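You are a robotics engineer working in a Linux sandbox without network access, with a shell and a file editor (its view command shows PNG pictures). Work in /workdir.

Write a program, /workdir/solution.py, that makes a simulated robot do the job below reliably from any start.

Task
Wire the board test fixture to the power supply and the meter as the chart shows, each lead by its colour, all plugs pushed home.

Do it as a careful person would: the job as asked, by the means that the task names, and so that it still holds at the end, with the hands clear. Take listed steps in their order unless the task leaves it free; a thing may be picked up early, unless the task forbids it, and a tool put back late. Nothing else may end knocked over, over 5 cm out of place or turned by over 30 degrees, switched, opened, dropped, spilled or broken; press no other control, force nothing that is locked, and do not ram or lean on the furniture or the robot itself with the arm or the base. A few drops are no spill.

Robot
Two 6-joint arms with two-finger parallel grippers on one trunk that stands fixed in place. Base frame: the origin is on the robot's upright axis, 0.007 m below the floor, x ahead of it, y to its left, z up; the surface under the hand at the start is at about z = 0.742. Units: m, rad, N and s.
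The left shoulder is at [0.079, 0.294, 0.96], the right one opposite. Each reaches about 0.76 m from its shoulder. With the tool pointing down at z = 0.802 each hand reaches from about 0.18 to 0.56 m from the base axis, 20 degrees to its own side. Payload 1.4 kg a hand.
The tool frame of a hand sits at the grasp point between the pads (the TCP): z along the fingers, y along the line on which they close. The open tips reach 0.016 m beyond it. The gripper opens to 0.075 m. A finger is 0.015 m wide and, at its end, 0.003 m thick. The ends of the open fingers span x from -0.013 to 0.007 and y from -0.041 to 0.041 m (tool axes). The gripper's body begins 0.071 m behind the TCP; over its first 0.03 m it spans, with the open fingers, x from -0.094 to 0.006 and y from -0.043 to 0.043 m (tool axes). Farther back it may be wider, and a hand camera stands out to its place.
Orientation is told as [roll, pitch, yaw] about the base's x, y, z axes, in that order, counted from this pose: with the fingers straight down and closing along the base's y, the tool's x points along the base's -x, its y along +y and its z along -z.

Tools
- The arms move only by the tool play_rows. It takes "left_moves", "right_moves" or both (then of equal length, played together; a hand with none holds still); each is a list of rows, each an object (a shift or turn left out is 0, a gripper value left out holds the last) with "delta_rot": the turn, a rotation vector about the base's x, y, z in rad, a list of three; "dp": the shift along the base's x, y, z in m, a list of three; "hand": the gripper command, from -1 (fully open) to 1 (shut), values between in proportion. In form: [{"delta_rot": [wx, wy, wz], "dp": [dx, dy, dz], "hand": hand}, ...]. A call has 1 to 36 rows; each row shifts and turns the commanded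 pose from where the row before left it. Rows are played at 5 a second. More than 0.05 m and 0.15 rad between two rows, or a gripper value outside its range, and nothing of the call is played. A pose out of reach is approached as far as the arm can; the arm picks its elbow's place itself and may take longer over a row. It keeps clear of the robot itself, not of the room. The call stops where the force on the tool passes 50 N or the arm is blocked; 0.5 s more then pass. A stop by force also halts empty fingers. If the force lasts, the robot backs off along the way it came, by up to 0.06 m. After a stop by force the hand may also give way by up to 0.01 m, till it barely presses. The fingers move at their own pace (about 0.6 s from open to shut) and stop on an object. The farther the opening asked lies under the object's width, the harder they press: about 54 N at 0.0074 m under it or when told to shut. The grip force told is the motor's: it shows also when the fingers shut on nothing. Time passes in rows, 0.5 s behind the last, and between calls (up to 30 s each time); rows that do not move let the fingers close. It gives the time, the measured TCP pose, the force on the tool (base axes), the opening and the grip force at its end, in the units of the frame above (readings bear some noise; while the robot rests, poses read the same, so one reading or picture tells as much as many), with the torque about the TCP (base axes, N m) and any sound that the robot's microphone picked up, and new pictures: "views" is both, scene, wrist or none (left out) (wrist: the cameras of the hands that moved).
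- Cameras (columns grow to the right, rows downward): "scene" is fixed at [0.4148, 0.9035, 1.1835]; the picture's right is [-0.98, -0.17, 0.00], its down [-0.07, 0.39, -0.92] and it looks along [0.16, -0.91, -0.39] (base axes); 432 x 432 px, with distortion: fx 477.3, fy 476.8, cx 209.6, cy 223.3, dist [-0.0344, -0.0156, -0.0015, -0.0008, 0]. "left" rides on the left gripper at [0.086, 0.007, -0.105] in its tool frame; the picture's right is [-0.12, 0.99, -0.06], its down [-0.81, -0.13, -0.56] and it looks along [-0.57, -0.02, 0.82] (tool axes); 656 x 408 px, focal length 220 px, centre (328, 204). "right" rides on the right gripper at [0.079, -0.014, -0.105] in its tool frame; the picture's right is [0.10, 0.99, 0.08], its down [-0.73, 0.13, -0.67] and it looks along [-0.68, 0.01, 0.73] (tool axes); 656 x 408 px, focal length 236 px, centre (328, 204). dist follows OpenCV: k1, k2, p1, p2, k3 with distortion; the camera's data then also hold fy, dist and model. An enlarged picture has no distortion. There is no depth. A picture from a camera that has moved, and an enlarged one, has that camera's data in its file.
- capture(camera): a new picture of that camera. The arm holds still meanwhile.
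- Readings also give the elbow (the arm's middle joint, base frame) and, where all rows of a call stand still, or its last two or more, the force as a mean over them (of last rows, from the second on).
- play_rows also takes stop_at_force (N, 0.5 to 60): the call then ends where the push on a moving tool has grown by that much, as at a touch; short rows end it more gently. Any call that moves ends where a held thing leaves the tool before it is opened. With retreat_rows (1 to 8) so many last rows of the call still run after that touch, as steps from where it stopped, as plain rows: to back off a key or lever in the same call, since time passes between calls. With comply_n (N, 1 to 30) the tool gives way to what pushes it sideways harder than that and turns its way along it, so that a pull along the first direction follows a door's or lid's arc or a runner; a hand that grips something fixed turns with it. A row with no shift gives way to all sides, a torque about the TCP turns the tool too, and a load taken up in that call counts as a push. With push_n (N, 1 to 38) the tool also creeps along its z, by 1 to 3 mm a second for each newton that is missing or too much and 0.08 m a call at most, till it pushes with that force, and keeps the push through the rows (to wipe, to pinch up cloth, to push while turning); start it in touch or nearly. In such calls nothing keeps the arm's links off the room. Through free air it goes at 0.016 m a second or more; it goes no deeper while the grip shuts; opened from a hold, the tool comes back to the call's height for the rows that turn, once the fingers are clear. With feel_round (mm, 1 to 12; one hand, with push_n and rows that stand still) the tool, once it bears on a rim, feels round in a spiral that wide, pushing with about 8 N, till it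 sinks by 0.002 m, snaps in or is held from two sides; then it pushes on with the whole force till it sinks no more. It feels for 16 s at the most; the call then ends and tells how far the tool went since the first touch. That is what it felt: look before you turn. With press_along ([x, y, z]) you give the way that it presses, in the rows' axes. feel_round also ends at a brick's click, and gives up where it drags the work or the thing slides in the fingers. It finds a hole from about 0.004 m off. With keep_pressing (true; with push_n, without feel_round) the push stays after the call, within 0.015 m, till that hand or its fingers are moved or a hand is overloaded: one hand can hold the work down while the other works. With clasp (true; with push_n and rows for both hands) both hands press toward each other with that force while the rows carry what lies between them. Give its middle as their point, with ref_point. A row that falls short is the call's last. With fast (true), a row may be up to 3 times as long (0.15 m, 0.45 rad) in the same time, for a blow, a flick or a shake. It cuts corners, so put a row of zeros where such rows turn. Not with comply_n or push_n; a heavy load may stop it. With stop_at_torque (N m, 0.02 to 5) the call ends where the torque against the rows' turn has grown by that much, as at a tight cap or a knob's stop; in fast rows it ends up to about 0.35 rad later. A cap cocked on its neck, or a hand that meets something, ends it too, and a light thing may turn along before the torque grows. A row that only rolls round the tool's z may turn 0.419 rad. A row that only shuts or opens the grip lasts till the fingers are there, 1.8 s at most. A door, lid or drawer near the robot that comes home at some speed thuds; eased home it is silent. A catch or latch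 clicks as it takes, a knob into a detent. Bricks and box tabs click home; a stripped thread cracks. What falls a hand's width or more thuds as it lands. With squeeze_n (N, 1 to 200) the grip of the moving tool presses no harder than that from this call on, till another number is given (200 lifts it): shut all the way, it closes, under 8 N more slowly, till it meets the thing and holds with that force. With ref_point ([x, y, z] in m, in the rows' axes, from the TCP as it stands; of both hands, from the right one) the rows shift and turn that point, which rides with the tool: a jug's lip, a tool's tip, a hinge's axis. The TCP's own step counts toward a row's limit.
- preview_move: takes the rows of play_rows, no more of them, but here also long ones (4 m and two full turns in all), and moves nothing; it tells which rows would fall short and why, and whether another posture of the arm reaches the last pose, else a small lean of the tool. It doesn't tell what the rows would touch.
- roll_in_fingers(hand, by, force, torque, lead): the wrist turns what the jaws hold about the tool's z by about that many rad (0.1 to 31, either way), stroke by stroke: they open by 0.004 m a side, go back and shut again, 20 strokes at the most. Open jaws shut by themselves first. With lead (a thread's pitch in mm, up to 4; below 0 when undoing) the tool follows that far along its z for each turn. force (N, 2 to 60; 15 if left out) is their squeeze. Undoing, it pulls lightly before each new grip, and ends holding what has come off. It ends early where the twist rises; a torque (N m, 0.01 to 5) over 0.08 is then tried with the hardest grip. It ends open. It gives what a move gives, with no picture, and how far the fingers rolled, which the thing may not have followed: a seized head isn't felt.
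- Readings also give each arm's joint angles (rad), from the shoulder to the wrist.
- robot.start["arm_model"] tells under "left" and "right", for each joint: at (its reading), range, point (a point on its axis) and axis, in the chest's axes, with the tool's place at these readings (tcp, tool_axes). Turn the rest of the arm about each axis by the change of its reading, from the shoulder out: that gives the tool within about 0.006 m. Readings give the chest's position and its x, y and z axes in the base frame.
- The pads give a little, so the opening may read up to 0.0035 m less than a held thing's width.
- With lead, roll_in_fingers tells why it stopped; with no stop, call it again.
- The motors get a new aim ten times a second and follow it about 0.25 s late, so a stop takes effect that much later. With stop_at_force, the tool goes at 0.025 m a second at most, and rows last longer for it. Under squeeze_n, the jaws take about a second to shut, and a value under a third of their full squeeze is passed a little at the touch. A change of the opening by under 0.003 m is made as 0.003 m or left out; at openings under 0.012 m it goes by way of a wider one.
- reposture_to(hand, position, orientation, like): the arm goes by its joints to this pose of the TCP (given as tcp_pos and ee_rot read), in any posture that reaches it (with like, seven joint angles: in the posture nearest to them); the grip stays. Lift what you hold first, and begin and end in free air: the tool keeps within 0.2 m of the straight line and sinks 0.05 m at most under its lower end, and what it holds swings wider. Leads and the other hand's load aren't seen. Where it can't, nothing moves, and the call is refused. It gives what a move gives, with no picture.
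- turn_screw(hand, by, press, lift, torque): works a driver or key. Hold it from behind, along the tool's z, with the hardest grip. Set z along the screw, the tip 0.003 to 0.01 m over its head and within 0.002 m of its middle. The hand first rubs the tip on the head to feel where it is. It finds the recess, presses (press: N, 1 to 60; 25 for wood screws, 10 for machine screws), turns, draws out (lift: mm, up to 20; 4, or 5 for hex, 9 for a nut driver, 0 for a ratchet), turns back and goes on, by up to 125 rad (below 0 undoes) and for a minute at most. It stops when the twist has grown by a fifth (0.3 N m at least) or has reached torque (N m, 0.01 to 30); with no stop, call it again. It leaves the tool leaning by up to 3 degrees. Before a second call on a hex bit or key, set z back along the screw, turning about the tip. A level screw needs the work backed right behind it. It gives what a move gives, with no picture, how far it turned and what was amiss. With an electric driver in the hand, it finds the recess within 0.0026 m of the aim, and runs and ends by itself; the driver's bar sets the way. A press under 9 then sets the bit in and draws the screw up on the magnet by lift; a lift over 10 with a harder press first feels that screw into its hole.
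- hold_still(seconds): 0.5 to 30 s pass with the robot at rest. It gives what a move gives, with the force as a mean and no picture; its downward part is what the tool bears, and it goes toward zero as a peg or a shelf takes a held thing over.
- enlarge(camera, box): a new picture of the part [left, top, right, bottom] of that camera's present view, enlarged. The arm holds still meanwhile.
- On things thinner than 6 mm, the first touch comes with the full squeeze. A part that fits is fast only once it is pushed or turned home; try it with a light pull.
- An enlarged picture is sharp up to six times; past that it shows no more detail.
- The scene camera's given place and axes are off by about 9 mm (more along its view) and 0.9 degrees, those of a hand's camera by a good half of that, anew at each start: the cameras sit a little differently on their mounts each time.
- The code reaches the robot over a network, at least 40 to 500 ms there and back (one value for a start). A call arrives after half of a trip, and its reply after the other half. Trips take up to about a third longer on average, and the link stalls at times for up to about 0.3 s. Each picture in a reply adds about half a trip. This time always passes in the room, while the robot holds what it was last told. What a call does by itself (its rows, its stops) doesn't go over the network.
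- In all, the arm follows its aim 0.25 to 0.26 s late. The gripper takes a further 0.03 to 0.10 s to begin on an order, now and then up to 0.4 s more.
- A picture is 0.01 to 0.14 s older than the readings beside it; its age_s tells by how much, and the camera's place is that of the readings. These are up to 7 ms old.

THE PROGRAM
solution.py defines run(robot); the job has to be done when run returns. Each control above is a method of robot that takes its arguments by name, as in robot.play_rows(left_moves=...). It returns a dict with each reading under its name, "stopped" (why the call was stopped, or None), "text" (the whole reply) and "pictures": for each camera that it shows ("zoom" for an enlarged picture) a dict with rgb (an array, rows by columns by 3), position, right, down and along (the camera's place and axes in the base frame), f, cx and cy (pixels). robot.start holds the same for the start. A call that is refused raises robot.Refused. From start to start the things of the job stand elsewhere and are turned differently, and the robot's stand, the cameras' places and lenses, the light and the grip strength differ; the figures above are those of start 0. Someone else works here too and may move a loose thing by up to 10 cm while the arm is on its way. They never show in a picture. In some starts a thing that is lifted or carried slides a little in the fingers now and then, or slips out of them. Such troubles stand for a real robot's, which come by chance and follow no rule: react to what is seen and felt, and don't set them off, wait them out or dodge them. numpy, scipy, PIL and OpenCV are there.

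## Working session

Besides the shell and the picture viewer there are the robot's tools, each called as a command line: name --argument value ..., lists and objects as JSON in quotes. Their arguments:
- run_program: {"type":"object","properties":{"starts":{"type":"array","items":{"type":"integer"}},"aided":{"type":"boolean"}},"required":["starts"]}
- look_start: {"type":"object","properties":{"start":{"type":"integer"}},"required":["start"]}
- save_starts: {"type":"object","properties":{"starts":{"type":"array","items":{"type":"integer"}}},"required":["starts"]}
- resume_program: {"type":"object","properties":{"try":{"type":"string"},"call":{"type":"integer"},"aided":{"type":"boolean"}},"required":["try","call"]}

Start 0 reads:
t: 0.0
left_tcp_pos: [0.3338, 0.2074, 0.9664]
left_ee_rot: [0.014, 0.018, -0.002]
left_wrist_force: [-0.1, 0.1, -0.6]
left_wrist_torque: [0.03, -0.01, 0.0]
left_gripper_width: 0.0751
left_grip_force: 0.2
left_joint angles: [0.288, 0.246, 0.0, 1.604, 1.312, 1.58, 0.286]
left_elbow: [0.141, 0.276, 1.216]
right_tcp_pos: [0.3073, -0.1319, 0.9679]
right_ee_rot: [-0.002, -0.007, 0.007]
right_wrist_force: [-0.8, 0.0, 0.9]
right_wrist_torque: [0.03, -0.02, -0.02]
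right_gripper_width: 0.0751
right_grip_force: 0.1
right_joint angles: [0.527, 0.241, 0.0, 1.602, 1.293, 1.576, 0.52]
right_elbow: [0.132, -0.2581, 1.2161]
chest position: [0.0001, 0.0, 0.9599]
chest axes: [[1.0, 0.0004, 0.0], [-0.0004, 1.0, 0.0], [0.0, 0.0, 1.0]]
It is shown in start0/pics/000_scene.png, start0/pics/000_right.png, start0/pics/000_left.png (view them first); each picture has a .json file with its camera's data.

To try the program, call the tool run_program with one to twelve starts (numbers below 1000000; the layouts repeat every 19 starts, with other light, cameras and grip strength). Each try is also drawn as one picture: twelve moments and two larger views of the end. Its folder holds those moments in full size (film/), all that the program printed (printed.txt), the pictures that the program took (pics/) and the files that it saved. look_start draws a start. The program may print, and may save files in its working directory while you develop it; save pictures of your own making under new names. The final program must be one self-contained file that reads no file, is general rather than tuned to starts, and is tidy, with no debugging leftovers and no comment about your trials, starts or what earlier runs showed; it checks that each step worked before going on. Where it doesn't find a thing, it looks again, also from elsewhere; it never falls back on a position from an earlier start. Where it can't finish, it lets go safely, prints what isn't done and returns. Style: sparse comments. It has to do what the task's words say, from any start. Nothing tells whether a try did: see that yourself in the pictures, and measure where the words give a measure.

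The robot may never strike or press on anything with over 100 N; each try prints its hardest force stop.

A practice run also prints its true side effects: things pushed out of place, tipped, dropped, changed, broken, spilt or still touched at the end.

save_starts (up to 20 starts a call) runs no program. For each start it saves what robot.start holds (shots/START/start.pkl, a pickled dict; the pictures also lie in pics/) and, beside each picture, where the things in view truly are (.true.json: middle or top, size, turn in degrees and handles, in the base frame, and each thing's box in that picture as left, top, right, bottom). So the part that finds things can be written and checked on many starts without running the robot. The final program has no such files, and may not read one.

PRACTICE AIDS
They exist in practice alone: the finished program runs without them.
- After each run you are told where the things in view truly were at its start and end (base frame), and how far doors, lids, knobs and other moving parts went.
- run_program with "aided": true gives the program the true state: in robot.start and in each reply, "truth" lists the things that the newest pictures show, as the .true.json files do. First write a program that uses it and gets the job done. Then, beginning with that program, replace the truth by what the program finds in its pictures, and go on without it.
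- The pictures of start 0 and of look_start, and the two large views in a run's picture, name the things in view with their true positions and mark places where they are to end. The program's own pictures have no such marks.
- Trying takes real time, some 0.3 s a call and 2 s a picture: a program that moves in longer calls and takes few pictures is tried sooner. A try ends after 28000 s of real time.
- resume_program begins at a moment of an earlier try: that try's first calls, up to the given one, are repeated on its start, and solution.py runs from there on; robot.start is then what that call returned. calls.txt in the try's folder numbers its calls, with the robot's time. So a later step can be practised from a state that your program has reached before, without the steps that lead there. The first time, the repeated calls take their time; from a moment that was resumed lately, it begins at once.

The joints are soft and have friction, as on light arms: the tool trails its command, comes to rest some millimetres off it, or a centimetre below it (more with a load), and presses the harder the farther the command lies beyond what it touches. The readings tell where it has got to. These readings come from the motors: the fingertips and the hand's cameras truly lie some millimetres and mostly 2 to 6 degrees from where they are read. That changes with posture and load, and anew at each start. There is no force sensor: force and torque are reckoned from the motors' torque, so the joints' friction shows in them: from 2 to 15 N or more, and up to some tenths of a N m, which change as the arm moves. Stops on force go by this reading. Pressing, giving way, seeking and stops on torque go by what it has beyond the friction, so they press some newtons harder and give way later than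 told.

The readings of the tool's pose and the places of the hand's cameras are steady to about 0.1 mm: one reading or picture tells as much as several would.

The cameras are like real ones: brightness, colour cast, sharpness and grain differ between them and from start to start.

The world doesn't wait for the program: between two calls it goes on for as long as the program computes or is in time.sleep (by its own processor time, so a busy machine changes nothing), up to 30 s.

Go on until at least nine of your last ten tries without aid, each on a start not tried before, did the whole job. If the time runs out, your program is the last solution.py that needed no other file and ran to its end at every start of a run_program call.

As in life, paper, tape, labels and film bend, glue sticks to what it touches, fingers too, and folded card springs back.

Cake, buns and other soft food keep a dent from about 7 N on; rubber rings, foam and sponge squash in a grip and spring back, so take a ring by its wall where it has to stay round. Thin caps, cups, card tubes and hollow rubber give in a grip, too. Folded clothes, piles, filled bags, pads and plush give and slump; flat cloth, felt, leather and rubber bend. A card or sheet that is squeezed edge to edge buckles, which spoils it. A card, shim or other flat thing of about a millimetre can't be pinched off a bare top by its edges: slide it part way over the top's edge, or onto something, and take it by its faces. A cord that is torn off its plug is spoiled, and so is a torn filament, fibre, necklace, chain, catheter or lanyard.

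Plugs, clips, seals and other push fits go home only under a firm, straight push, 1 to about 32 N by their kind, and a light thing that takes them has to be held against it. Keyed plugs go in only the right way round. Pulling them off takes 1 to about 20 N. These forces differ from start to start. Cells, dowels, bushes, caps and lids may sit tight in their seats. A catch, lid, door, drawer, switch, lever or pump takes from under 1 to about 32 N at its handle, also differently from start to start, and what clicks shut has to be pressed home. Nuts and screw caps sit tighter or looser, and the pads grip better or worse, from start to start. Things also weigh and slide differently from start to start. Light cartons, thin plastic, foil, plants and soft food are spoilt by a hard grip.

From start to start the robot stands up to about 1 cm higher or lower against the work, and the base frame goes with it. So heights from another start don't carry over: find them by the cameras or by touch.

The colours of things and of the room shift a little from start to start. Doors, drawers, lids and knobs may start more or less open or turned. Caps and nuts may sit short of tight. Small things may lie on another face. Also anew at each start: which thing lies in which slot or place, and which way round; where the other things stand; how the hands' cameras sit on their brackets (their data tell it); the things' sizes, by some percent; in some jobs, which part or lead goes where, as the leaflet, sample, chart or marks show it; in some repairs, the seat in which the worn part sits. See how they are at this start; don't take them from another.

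```bash
cd /workdir; ls -laR . | head -50; cat start0/pics/*.json; nproc; free -g; python3 -c "import cv2, scipy, numpy; print(cv2.__version__, scipy.__version__, numpy.__version__)"
```

```text
.:
total 16
drwxr-xr-x  4 agent agent 4096 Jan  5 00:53 .
drwxr-xr-x 22 root  root  4096 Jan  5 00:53 ..
drwxr-xr-x  2 agent agent 4096 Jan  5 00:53 pics
drwxr-xr-x  3 agent agent 4096 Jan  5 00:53 start0

./pics:
total 8
drwxr-xr-x 2 agent agent 4096 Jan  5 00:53 .
drwxr-xr-x 4 agent agent 4096 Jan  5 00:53 ..

./start0:
total 12
drwxr-xr-x 3 agent agent 4096 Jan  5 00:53 .
drwxr-xr-x 4 agent agent 4096 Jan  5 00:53 ..
drwxr-xr-x 2 agent agent 4096 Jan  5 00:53 pics

./start0/pics:
total 1032
drwxr-xr-x 2 agent agent   4096 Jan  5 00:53 .
drwxr-xr-x 3 agent agent   4096 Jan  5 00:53 ..
-rw-r--r-- 1 agent agent    198 Jan  1  1970 000_left.json
-rw-r--r-- 1 agent agent 379145 Jan  1  1970 000_left.png
-rw-r--r-- 1 agent agent    197 Jan  1  1970 000_right.json
-rw-r--r-- 1 agent agent 392745 Jan  1  1970 000_right.png
-rw-r--r-- 1 agent agent    277 Jan  1  1970 000_scene.json
-rw-r--r-- 1 agent agent 261208 Jan  1  1970 000_scene.png
{"position": [0.2493, 0.2133, 1.0734], "right": [0.1226, 0.9899, 0.072], "down": [0.8244, -0.1419, 0.5479], "along": [0.5526, -0.0078, -0.8334], "f": 219.8, "cx": 328.0, "cy": 204.0, "age_s": 0.036}{"position": [0.2285, -0.1456, 1.0731], "right": [-0.1095, 0.9909, -0.0785], "down": [0.7209, 0.1336, 0.68], "along": [0.6843, 0.0179, -0.729], "f": 235.6, "cx": 328.0, "cy": 204.0, "age_s": 0.024}{"position": [0.4148, 0.9035, 1.1835], "right": [-0.9847, -0.174, 0.0], "down": [-0.0685, 0.3875, -0.9193], "along": [0.16, -0.9053, -0.3936], "f": 477.3, "cx": 209.6, "cy": 223.3, "fy": 476.8, "dist": [-0.0344, -0.0156, -0.0015, -0.0008, 0], "model": "radial",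 "age_s": 0.105}2
               total        used        free      shared  buff/cache   available
Mem:               3           0           3           0           0           3
Swap:              0           0           0
4.12.0 1.16.1 2.3.5
```

View /workdir/start0/pics/000_scene.png

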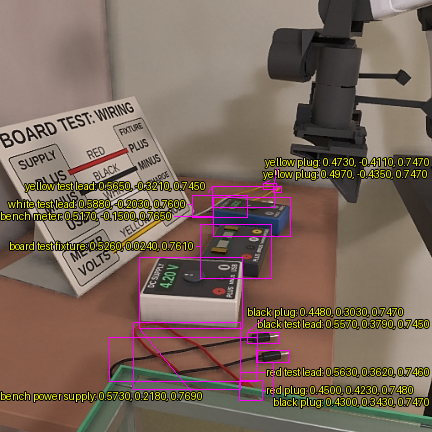

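View /workdir/start0/pics/000_right.png

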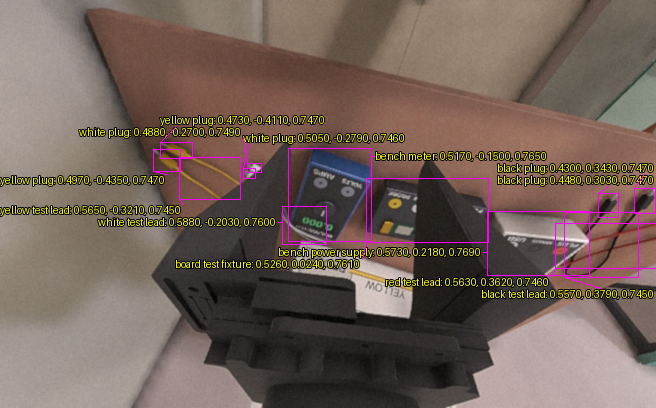

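View /workdir/start0/pics/000_left.png

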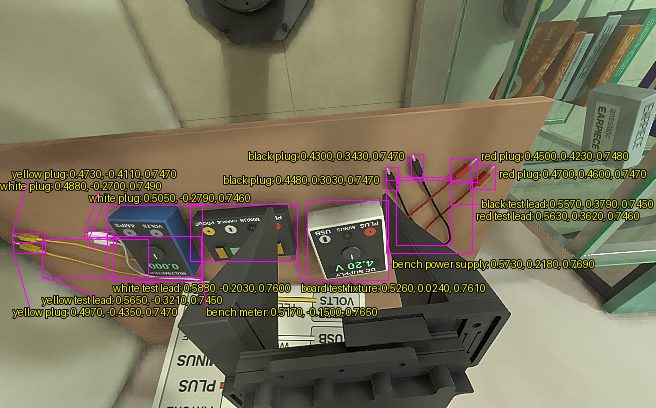

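save_starts --starts '[0,1,2,3,4,5,6,7,8,9,10,11,12,13,14,15,16,17,18]'

```text
shots/0: start.pkl, pics/000_scene.true.json, pics/000_right.true.json, pics/000_left.true.json
shots/1: start.pkl, pics/000_scene.true.json, pics/000_right.true.json, pics/000_left.true.json
shots/2: start.pkl, pics/000_scene.true.json, pics/000_right.true.json, pics/000_left.true.json
shots/3: start.pkl, pics/000_scene.true.json, pics/000_right.true.json, pics/000_left.true.json
shots/4: start.pkl, pics/000_scene.true.json, pics/000_right.true.json, pics/000_left.true.json
shots/5: start.pkl, pics/000_scene.true.json, pics/000_right.true.json, pics/000_left.true.json
shots/6: start.pkl, pics/000_scene.true.json, pics/000_right.true.json, pics/000_left.true.json
shots/7: start.pkl, pics/000_scene.true.json, pics/000_right.true.json, pics/000_left.true.json
shots/8: start.pkl, pics/000_scene.true.json, pics/000_right.true.json, pics/000_left.true.json
shots/9: start.pkl, pics/000_scene.true.json, pics/000_right.true.json, pics/000_left.true.json
shots/10: start.pkl, pics/000_scene.true.json, pics/000_right.true.json, pics/000_left.true.json
shots/11: start.pkl, pics/000_scene.true.json, pics/000_right.true.json, pics/000_left.true.json
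shots/12: start.pkl, pics/000_scene.true.json, pics/000_right.true.json, pics/000_left.true.json
shots/13: start.pkl, pics/000_scene.true.json, pics/000_right.true.json, pics/000_left.true.json
shots/14: start.pkl, pics/000_scene.true.json, pics/000_right.true.json, pics/000_left.true.json
shots/15: start.pkl, pics/000_scene.true.json, pics/000_right.true.json, pics/000_left.true.json
shots/16: start.pkl, pics/000_scene.true.json, pics/000_right.true.json, pics/000_left.true.json
shots/17: start.pkl, pics/000_scene.true.json, pics/000_right.true.json, pics/000_left.true.json
shots/18: start.pkl, pics/000_scene.true.json, pics/000_right.true.json, pics/000_left.true.json
```

look_start --start 1

```text
t: 0.0
left_tcp_pos: [0.2601, 0.0778, 1.0074]
left_ee_rot: [-0.009, 0.003, -0.007]
left_wrist_force: [-0.4, 0.6, -1.1]
left_wrist_torque: [-0.03, 0.01, 0.0]
left_gripper_width: 0.075
left_grip_force: 0.1
left_joint angles: [0.735, 0.225, 0.0, 1.464, 1.449, 1.562, 0.728]
left_elbow: [0.119, 0.247, 1.2171]
right_tcp_pos: [0.3766, -0.1972, 0.9535]
right_ee_rot: [0.009, -0.004, 0.0]
right_wrist_force: [0.4, -0.3, 0.1]
right_wrist_torque: [-0.01, -0.03, -0.02]
right_gripper_width: 0.075
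right_grip_force: 0.1
right_joint angles: [0.274, 0.396, 0.0, 1.454, 1.286, 1.564, 0.274]
right_elbow: [0.1772, -0.2671, 1.2039]
chest position: [0.0001, 0.0001, 0.9599]
chest axes: [[1.0, -0.0003, 0.0], [0.0003, 1.0, 0.0], [0.0, 0.0, 1.0]]
pictures: runs/002_start1/pics/000_scene.png, runs/002_start1/pics/000_right.png, runs/002_start1/pics/000_left.png
```

```bash
cd /workdir; ls shots/0 shots/0/pics; for f in shots/0/pics/*.true.json; do echo $f; cat $f; echo; done; python3 -c "
import pickle
d=pickle.load(open('shots/0/start.pkl','rb'))
for k,v in d.items():
    if k=='pictures':
        for c,p in v.items(): print(c,{a:(b if a!='rgb' else b.shape) for a,b in p.items()})
    else: print(k,repr(v))
"
```

```text
shots/0:
pics
start.pkl

shots/0/pics:
000_left.json
000_left.png
000_left.true.json
000_right.json
000_right.png
000_right.true.json
000_scene.json
000_scene.png
000_scene.true.json
shots/0/pics/000_left.true.json
{"time_s": 0.0, "things": [{"name": "red test lead", "centre": [0.563, 0.362, 0.746], "corners": [[0.489, 0.448, 0.747], [0.467, 0.408, 0.748], [0.625, 0.293, 0.744], [0.646, 0.319, 0.745]], "top_z": 0.749, "box": [386, 180, 472, 253]}, {"name": "red plug", "centre": [0.45, 0.423, 0.748], "size": [0.011, 0.011, 0.05], "yaw": 48.0, "tilt": 89, "foot_top_z": [0.742, 0.753], "box": [450, 158, 477, 182]}, {"name": "red plug", "centre": [0.47, 0.46, 0.747], "size": [0.011, 0.011, 0.05], "yaw": 56.0, "tilt": 90, "foot_top_z": [0.742, 0.753], "box": [470, 165, 495, 189]}, {"name": "black test lead", "centre": [0.557, 0.379, 0.745], "corners": [[0.631, 0.434, 0.745], [0.451, 0.352, 0.747], [0.47, 0.311, 0.747], [0.647, 0.405, 0.744]], "top_z": 0.748, "box": [396, 177, 451, 245]}, {"name": "black plug", "centre": [0.448, 0.303, 0.747], "size": [0.011, 0.011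, 0.05], "yaw": 111.0, "tilt": 90, "foot_top_z": [0.742, 0.753], "box": [386, 167, 398, 190]}, {"name": "black plug", "centre": [0.43, 0.343, 0.747], "size": [0.011, 0.011, 0.05], "yaw": 114.0, "tilt": 90, "foot_top_z": [0.742, 0.753], "box": [411, 154, 423, 178]}, {"name": "white test lead", "centre": [0.588, -0.203, 0.76], "corners": [[0.637, -0.138, 0.766], [0.499, -0.255, 0.745], [0.515, -0.261, 0.746], [0.665, -0.165, 0.746]], "top_z": 0.791, "box": [113, 236, 201, 281]}, {"name": "white plug", "centre": [0.505, -0.279, 0.746], "size": [0.016, 0.009, 0.045], "yaw": 151.0, "tilt": 90, "foot_top_z": [0.742, 0.751], "box": [89, 237, 116, 246]}, {"name": "white plug", "centre": [0.488, -0.27, 0.749], "size": [0.013, 0.008, 0.042], "yaw": 141.0, "tilt": 102, "foot_top_z": [0.74, 0.758], "box": [84, 231, 113, 239]}, {"name": "yellow test lead", "centre": [0.565, -0.321, 0.745], "corners": [[0.606, -0.244, 0.744], [0.482, -0.39, 0.747], [0.514, -0.42, 0.747], [0.634, -0.267, 0.744]], "top_z": 0.748, "box": [42, 239, 148, 277]}, {"name": "yellow plug", "centre": [0.497, -0.435, 0.747], "size": [0.011, 0.011, 0.05], "yaw": 131.0, "tilt": 90, "foot_top_z": [0.742, 0.753], "box": [13, 242, 45, 253]}, {"name": "yellow plug", "centre": [0.473, -0.411, 0.747], "size": [0.011, 0.011, 0.05], "yaw": 155.0, "tilt": 90, "foot_top_z": [0.742, 0.753], "box": [12, 233, 44, 242]}, {"name": "bench meter", "centre": [0.517, -0.15, 0.765], "size": [0.097, 0.161, 0.047], "yaw": -102.0, "tilt": 0, "foot_top_z": [0.742, 0.789], "box": [107, 205, 202, 277]}, {"name": "bench power supply", "centre": [0.573, 0.218, 0.769], "size": [0.136, 0.156, 0.055], "yaw": -86.0, "tilt": 0, "foot_top_z": [0.742, 0.797], "box": [307, 200, 388, 280]}, {"name": "board test fixture", "centre": [0.526, 0.024, 0.761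], "size": [0.171, 0.113, 0.037], "yaw": -93.0, "tilt": 0, "foot_top_z": [0.742, 0.779], "box": [190, 204, 297, 261]}]}
shots/0/pics/000_right.true.json
{"time_s": 0.0, "things": [{"name": "red test lead", "centre": [0.563, 0.362, 0.746], "corners": [[0.489, 0.448, 0.747], [0.467, 0.408, 0.748], [0.625, 0.293, 0.744], [0.646, 0.319, 0.745]], "top_z": 0.749, "box": [555, 223, 656, 268]}, {"name": "red plug", "centre": [0.45, 0.423, 0.748], "size": [0.011, 0.011, 0.05], "yaw": 48.0, "tilt": 89, "foot_top_z": [0.742, 0.753]}, {"name": "red plug", "centre": [0.47, 0.46, 0.747], "size": [0.011, 0.011, 0.05], "yaw": 56.0, "tilt": 90, "foot_top_z": [0.742, 0.753]}, {"name": "black test lead", "centre": [0.557, 0.379, 0.745], "corners": [[0.631, 0.434, 0.745], [0.451, 0.352, 0.747], [0.47, 0.311, 0.747], [0.647, 0.405, 0.744]], "top_z": 0.748, "box": [564, 212, 638, 277]}, {"name": "black plug", "centre": [0.448, 0.303, 0.747], "size": [0.011, 0.011, 0.05], "yaw": 111.0, "tilt": 90, "foot_top_z": [0.742, 0.753], "box": [598, 193, 618, 217]}, {"name": "black plug", "centre": [0.43, 0.343, 0.747], "size": [0.011, 0.011, 0.05], "yaw": 114.0, "tilt": 90, "foot_top_z": [0.742, 0.753], "box": [634, 188, 655, 213]}, {"name": "white test lead", "centre": [0.588, -0.203, 0.76], "corners": [[0.637, -0.138, 0.766], [0.499, -0.255, 0.745], [0.515, -0.261, 0.746], [0.665, -0.165, 0.746]], "top_z": 0.791, "box": [282, 206, 326, 244]}, {"name": "white plug", "centre": [0.505, -0.279, 0.746], "size": [0.016, 0.009, 0.045], "yaw": 151.0, "tilt": 90, "foot_top_z": [0.742, 0.751], "box": [243, 168, 255, 178]}, {"name": "white plug", "centre": [0.488, -0.27, 0.749], "size": [0.013, 0.008, 0.042], "yaw": 141.0, "tilt": 102, "foot_top_z": [0.74, 0.758], "box": [247, 163, 261, 172]}, {"name": "yellow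 test lead", "centre": [0.565, -0.321, 0.745], "corners": [[0.606, -0.244, 0.744], [0.482, -0.39, 0.747], [0.514, -0.42, 0.747], [0.634, -0.267, 0.744]], "top_z": 0.748, "box": [179, 157, 240, 199]}, {"name": "yellow plug", "centre": [0.497, -0.435, 0.747], "size": [0.011, 0.011, 0.05], "yaw": 131.0, "tilt": 90, "foot_top_z": [0.742, 0.753], "box": [153, 149, 180, 171]}, {"name": "yellow plug", "centre": [0.473, -0.411, 0.747], "size": [0.011, 0.011, 0.05], "yaw": 155.0, "tilt": 90, "foot_top_z": [0.742, 0.753], "box": [160, 142, 192, 158]}, {"name": "bench meter", "centre": [0.517, -0.15, 0.765], "size": [0.097, 0.161, 0.047], "yaw": -102.0, "tilt": 0, "foot_top_z": [0.742, 0.789], "box": [288, 148, 371, 241]}, {"name": "bench power supply", "centre": [0.573, 0.218, 0.769], "size": [0.136, 0.156, 0.055], "yaw": -86.0, "tilt": 0, "foot_top_z": [0.742, 0.797], "box": [487, 211, 589, 275]}, {"name": "board test fixture", "centre": [0.526, 0.024, 0.761], "size": [0.171, 0.113, 0.037], "yaw": -93.0, "tilt": 0, "foot_top_z": [0.742, 0.779], "box": [366, 178, 488, 242]}]}
shots/0/pics/000_scene.true.json
{"time_s": 0.0, "things": [{"name": "red test lead", "centre": [0.563, 0.362, 0.746], "corners": [[0.489, 0.448, 0.747], [0.467, 0.408, 0.748], [0.625, 0.293, 0.744], [0.646, 0.319, 0.745]], "top_z": 0.749, "box": [133, 322, 240, 389]}, {"name": "red plug", "centre": [0.45, 0.423, 0.748], "size": [0.011, 0.011, 0.05], "yaw": 48.0, "tilt": 89, "foot_top_z": [0.742, 0.753], "box": [239, 380, 262, 400]}, {"name": "red plug", "centre": [0.47, 0.46, 0.747], "size": [0.011, 0.011, 0.05], "yaw": 56.0, "tilt": 90, "foot_top_z": [0.742, 0.753]}, {"name": "black test lead", "centre": [0.557, 0.379, 0.745], "corners": [[0.631, 0.434, 0.745], [0.451, 0.352, 0.747], [0.47, 0.311, 0.747], [0.647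, 0.405, 0.744]], "top_z": 0.748, "box": [109, 337, 257, 381]}, {"name": "black plug", "centre": [0.448, 0.303, 0.747], "size": [0.011, 0.011, 0.05], "yaw": 111.0, "tilt": 90, "foot_top_z": [0.742, 0.753], "box": [247, 332, 279, 343]}, {"name": "black plug", "centre": [0.43, 0.343, 0.747], "size": [0.011, 0.011, 0.05], "yaw": 114.0, "tilt": 90, "foot_top_z": [0.742, 0.753], "box": [256, 350, 289, 362]}, {"name": "white test lead", "centre": [0.588, -0.203, 0.76], "corners": [[0.637, -0.138, 0.766], [0.499, -0.255, 0.745], [0.515, -0.261, 0.746], [0.665, -0.165, 0.746]], "top_z": 0.791, "box": [192, 195, 247, 217]}, {"name": "white plug", "centre": [0.505, -0.279, 0.746], "size": [0.016, 0.009, 0.045], "yaw": 151.0, "tilt": 90, "foot_top_z": [0.742, 0.751]}, {"name": "white plug", "centre": [0.488, -0.27, 0.749], "size": [0.013, 0.008, 0.042], "yaw": 141.0, "tilt": 102, "foot_top_z": [0.74, 0.758]}, {"name": "yellow test lead", "centre": [0.565, -0.321, 0.745], "corners": [[0.606, -0.244, 0.744], [0.482, -0.39, 0.747], [0.514, -0.42, 0.747], [0.634, -0.267, 0.744]], "top_z": 0.748, "box": [212, 186, 274, 207]}, {"name": "yellow plug", "centre": [0.497, -0.435, 0.747], "size": [0.011, 0.011, 0.05], "yaw": 131.0, "tilt": 90, "foot_top_z": [0.742, 0.753], "box": [263, 183, 276, 189]}, {"name": "yellow plug", "centre": [0.473, -0.411, 0.747], "size": [0.011, 0.011, 0.05], "yaw": 155.0, "tilt": 90, "foot_top_z": [0.742, 0.753], "box": [273, 186, 281, 192]}, {"name": "bench meter", "centre": [0.517, -0.15, 0.765], "size": [0.097, 0.161, 0.047], "yaw": -102.0, "tilt": 0, "foot_top_z": [0.742, 0.789], "box": [213, 197, 290, 236]}, {"name": "bench power supply", "centre": [0.573, 0.218, 0.769], "size": [0.136, 0.156, 0.055], "yaw": -86.0, "tilt": 0, "foot_top_z": [0.742, 0.797], "box":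 [139, 257, 242, 328]}, {"name": "board test fixture", "centre": [0.526, 0.024, 0.761], "size": [0.171, 0.113, 0.037], "yaw": -93.0, "tilt": 0, "foot_top_z": [0.742, 0.779], "box": [200, 224, 271, 278]}]}
stopped None
text 't: 0.0\nleft_tcp_pos: [0.3338, 0.2074, 0.9664]\nleft_ee_rot: [0.014, 0.018, -0.002]\nleft_wrist_force: [-0.1, 0.1, -0.6]\nleft_wrist_torque: [0.03, -0.01, 0.0]\nleft_gripper_width: 0.0751\nleft_grip_force: 0.2\nleft_joint angles: [0.288, 0.246, 0.0, 1.604, 1.312, 1.58, 0.286]\nleft_elbow: [0.141, 0.276, 1.216]\nright_tcp_pos: [0.3073, -0.1319, 0.9679]\nright_ee_rot: [-0.002, -0.007, 0.007]\nright_wrist_force: [-0.8, 0.0, 0.9]\nright_wrist_torque: [0.03, -0.02, -0.02]\nright_gripper_width: 0.0751\nright_grip_force: 0.1\nright_joint angles: [0.527, 0.241, 0.0, 1.602, 1.293, 1.576, 0.52]\nright_elbow: [0.132, -0.2581, 1.2161]\nchest position: [0.0001, 0.0, 0.9599]\nchest axes: [[1.0, 0.0004, 0.0], [-0.0004, 1.0, 0.0], [0.0, 0.0, 1.0]]'
t 0.0
left_tcp_pos [0.3338, 0.2074, 0.9664]
left_ee_rot [0.014, 0.018, -0.002]
left_wrist_force [-0.1, 0.1, -0.6]
left_wrist_torque [0.03, -0.01, 0.0]
left_gripper_width 0.0751
left_grip_force 0.2
left_joint angles [0.288, 0.246, 0.0, 1.604, 1.312, 1.58, 0.286]
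left_elbow [0.141, 0.276, 1.216]
right_tcp_pos [0.3073, -0.1319, 0.9679]
right_ee_rot [-0.002, -0.007, 0.007]
right_wrist_force [-0.8, 0.0, 0.9]
right_wrist_torque [0.03, -0.02, -0.02]
right_gripper_width 0.0751
right_grip_force 0.1
right_joint angles [0.527, 0.241, 0.0, 1.602, 1.293, 1.576, 0.52]
right_elbow [0.132, -0.2581, 1.2161]
chest position [0.0001, 0.0, 0.9599]
chest axes [[1.0, 0.0004, 0.0], [-0.0004, 1.0, 0.0], [0.0, 0.0, 1.0]]
scene {'position': array([0.4148, 0.9035, 1.1835]), 'right': array([-0.9847, -0.174 ,  0.    ]), 'down': array([-0.0685,  0.3875, -0.9193]), 'along': array([ 0.16  , -0.9053, -0.3936]), 'f': 477.3, 'cx': 209.6, 'cy': 223.3, 'fy': 476.8, 'dist': array([-0.0344, -0.0156, -0.0015, -0.0008,  0.    ]), 'model': 'radial', 'age_s': 0.105, 'rgb': (432, 432, 3)}
right {'position': array([ 0.2285, -0.1456,  1.0731]), 'right': array([-0.1095,  0.9909, -0.0785]), 'down': array([0.7209, 0.1336, 0.68  ]), 'along': array([ 0.6843,  0.0179, -0.729 ]), 'f': 235.6, 'cx': 328.0, 'cy': 204.0, 'age_s': 0.024, 'rgb': (408, 656, 3)}
left {'position': array([0.2493, 0.2133, 1.0734]), 'right': array([0.1226, 0.9899, 0.072 ]), 'down': array([ 0.8244, -0.1419,  0.5479]), 'along': array([ 0.5526, -0.0078, -0.8334]), 'f': 219.8, 'cx': 328.0, 'cy': 204.0, 'age_s': 0.036, 'rgb': (408, 656, 3)}
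arm_model {'left': {'at': [0.28815, 0.24609, 0.0, 1.60466, 1.31231, 1.57935, 0.28693], 'range': [[-2.58309, 3.01942], [-1.53589, 2.05949], [0.0, 0.0], [0.03491, 3.05433], [-1.53589, 1.53589], [0.03491, 3.10669], [-2.05949, 2.05949]], 'point': [[0.06, 0.3, -0.0409], [0.0792, 0.2943, 0.0], [0.0792, 0.2943, 0.0], [0.1408, 0.276, 0.256], [0.3825, 0.2044, 0.246], [0.4188, 0.1936, 0.1712], [0.3803, 0.2054, 0.1367]], 'axis': [[0.0, 0.0, -1.0], [0.2842, 0.9588, 0.0], [0.0, 0.0, 0.0], [0.2842, 0.9588, 0.0], [0.2842, 0.9588, 0.0], [0.9585, -0.2842, -0.0215], [0.0182, -0.0143, 0.9997]], 'slides': [False, False, False, False, False, False, False], 'tcp': [0.3339, 0.2073, 0.0066], 'tool_axes': [[-0.9998, 0.0013, 0.0182], [0.0016, 0.9999, 0.0143], [-0.0182, 0.0143, -0.9997]]}, 'right': {'at': [0.52639, 0.24068, 0.0, 1.60186, 1.29399, 1.57621, 0.51941], 'range': [[-2.58309, 3.01942], [-1.53589, 2.05949], [0.0, 0.0], [0.03491, 3.05433], [-1.53589, 1.53589], [0.03491, 3.10669], [-2.05949, 2.05949]], 'point': [[0.06, -0.3, -0.0409], [0.0773, -0.2899, 0.0], [0.0773, -0.2899, 0.0], [0.1317, -0.2583, 0.2564], [0.3497, -0.1316, 0.2484], [0.3841, -0.1116, 0.1746], [0.3503, -0.1315, 0.1391]], 'axis': [[0.0, 0.0, 1.0], [-0.5025, 0.8646, 0.0], [0.0, 0.0, 0.0], [-0.5025, 0.8646, 0.0], [-0.5025, 0.8646, 0.0], [-0.8646, -0.5025, -0.0051], [0.0071, -0.0022, -1.0]], 'slides': [False, False, False, False, False, False, False], 'tcp': [0.3072, -0.1321, 0.0078], 'tool_axes': [[-1.0, -0.007, -0.0071], [-0.007, 1.0, -0.0022], [0.0071, -0.0022, -1.0]]}}
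```

```bash
cd /workdir; mkdir -p v; python3 -c "
import pickle, numpy as np, cv2
ims=[]
for s in range(19):
    d=pickle.load(open(f'shots/{s}/start.pkl','rb'))
    im=d['pictures']['scene']['rgb'][:,:,::-1].copy()
    print(s,{c:p['rgb'].shape for c,p in d['pictures'].items()}, d['pictures']['scene']['position'],d['pictures']['scene']['along'],d['pictures']['scene']['f'])
    im=cv2.resize(im,(432,432))
    cv2.putText(im,str(s),(5,25),0,1,(0,255,255),2)
    ims.append(im)
ims.append(ims[0]*0)
cv2.imwrite('v/sc_a.png',np.vstack([np.hstack(ims[i*4:i*4+4]) for i in range(3)]))
cv2.imwrite('v/sc_b.png',np.vstack([np.hstack(ims[i*4:i*4+4]) for i in range(3,5)]))
"
```

```text
0 {'scene': (432, 432, 3), 'right': (408, 656, 3), 'left': (408, 656, 3)} [0.4148 0.9035 1.1835] [ 0.16   -0.9053 -0.3936] 477.3
1 {'scene': (432, 432, 3), 'right': (408, 656, 3), 'left': (408, 656, 3)} [0.0768 0.7249 1.3912] [ 0.3921 -0.6947 -0.603 ] 486.8
2 {'scene': (432, 432, 3), 'right': (408, 656, 3), 'left': (408, 656, 3)} [0.0866 0.6294 1.3352] [ 0.3932 -0.6437 -0.6566] 498.7
3 {'scene': (432, 432, 3), 'right': (408, 656, 3), 'left': (408, 656, 3)} [0.2712 0.8218 1.1712] [ 0.3413 -0.8483 -0.4048] 508.3
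4 {'scene': (432, 432, 3), 'right': (408, 656, 3), 'left': (408, 656, 3)} [0.0156 0.8717 1.0481] [ 0.4909 -0.8539 -0.1728] 526.5
5 {'scene': (432, 432, 3), 'right': (408, 656, 3), 'left': (408, 656, 3)} [0.106  0.8721 1.2571] [ 0.2872 -0.8388 -0.4626] 455.3
6 {'scene': (432, 432, 3), 'right': (408, 656, 3), 'left': (408, 656, 3)} [0.0765 0.7852 1.0761] [ 0.4081 -0.8726 -0.2683] 528.0
7 {'scene': (432, 432, 3), 'right': (408, 656, 3), 'left': (408, 656, 3)} [0.2142 0.9003 1.1741] [ 0.2824 -0.8789 -0.3844] 545.7
8 {'scene': (432, 432, 3), 'right': (408, 656, 3), 'left': (408, 656, 3)} [0.0265 0.753  1.1626] [ 0.5585 -0.7317 -0.3909] 413.0
9 {'scene': (432, 432, 3), 'right': (408, 656, 3), 'left': (408, 656, 3)} [-0.061   0.6686  1.0981] [ 0.7091 -0.6395 -0.297 ] 444.5
10 {'scene': (432, 432, 3), 'right': (408, 656, 3), 'left': (408, 656, 3)} [0.0207 0.0105 1.4735] [ 0.4329  0.0682 -0.8989] 196.2
11 {'scene': (432, 432, 3), 'right': (408, 656, 3), 'left': (408, 656, 3)} [0.6871 0.4951 1.042 ] [-0.4283 -0.8839 -0.1879] 468.7
12 {'scene': (432, 432, 3), 'right': (408, 656, 3), 'left': (408, 656, 3)} [0.3292 0.9253 1.24  ] [ 0.0888 -0.8742 -0.4775] 536.7
13 {'scene': (432, 432, 3), 'right': (408, 656, 3), 'left': (408, 656, 3)} [-0.0534  0.8263  1.1735] [ 0.4534 -0.8185 -0.3528] 467.4
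14 {'scene': (432, 432, 3), 'right': (408, 656, 3), 'left': (408, 656, 3)} [-0.3467  0.8902  1.3873] [ 0.6628 -0.6189 -0.4215] 562.8
15 {'scene': (432, 432, 3), 'right': (408, 656, 3), 'left': (408, 656, 3)} [0.177  0.8426 1.3029] [ 0.3902 -0.7941 -0.4659] 458.7
16 {'scene': (432, 432, 3), 'right': (408, 656, 3), 'left': (408, 656, 3)} [-0.0305  0.9171  1.1697] [ 0.4367 -0.8403 -0.3214] 496.4
17 {'scene': (432, 432, 3), 'right': (408, 656, 3), 'left': (408, 656, 3)} [0.0168 0.0118 1.4707] [ 0.3915  0.0741 -0.9172] 215.8
18 {'scene': (432, 432, 3), 'right': (408, 656, 3), 'left': (408, 656, 3)} [0.083  0.8546 1.1363] [ 0.39   -0.8305 -0.3976] 537.1
```

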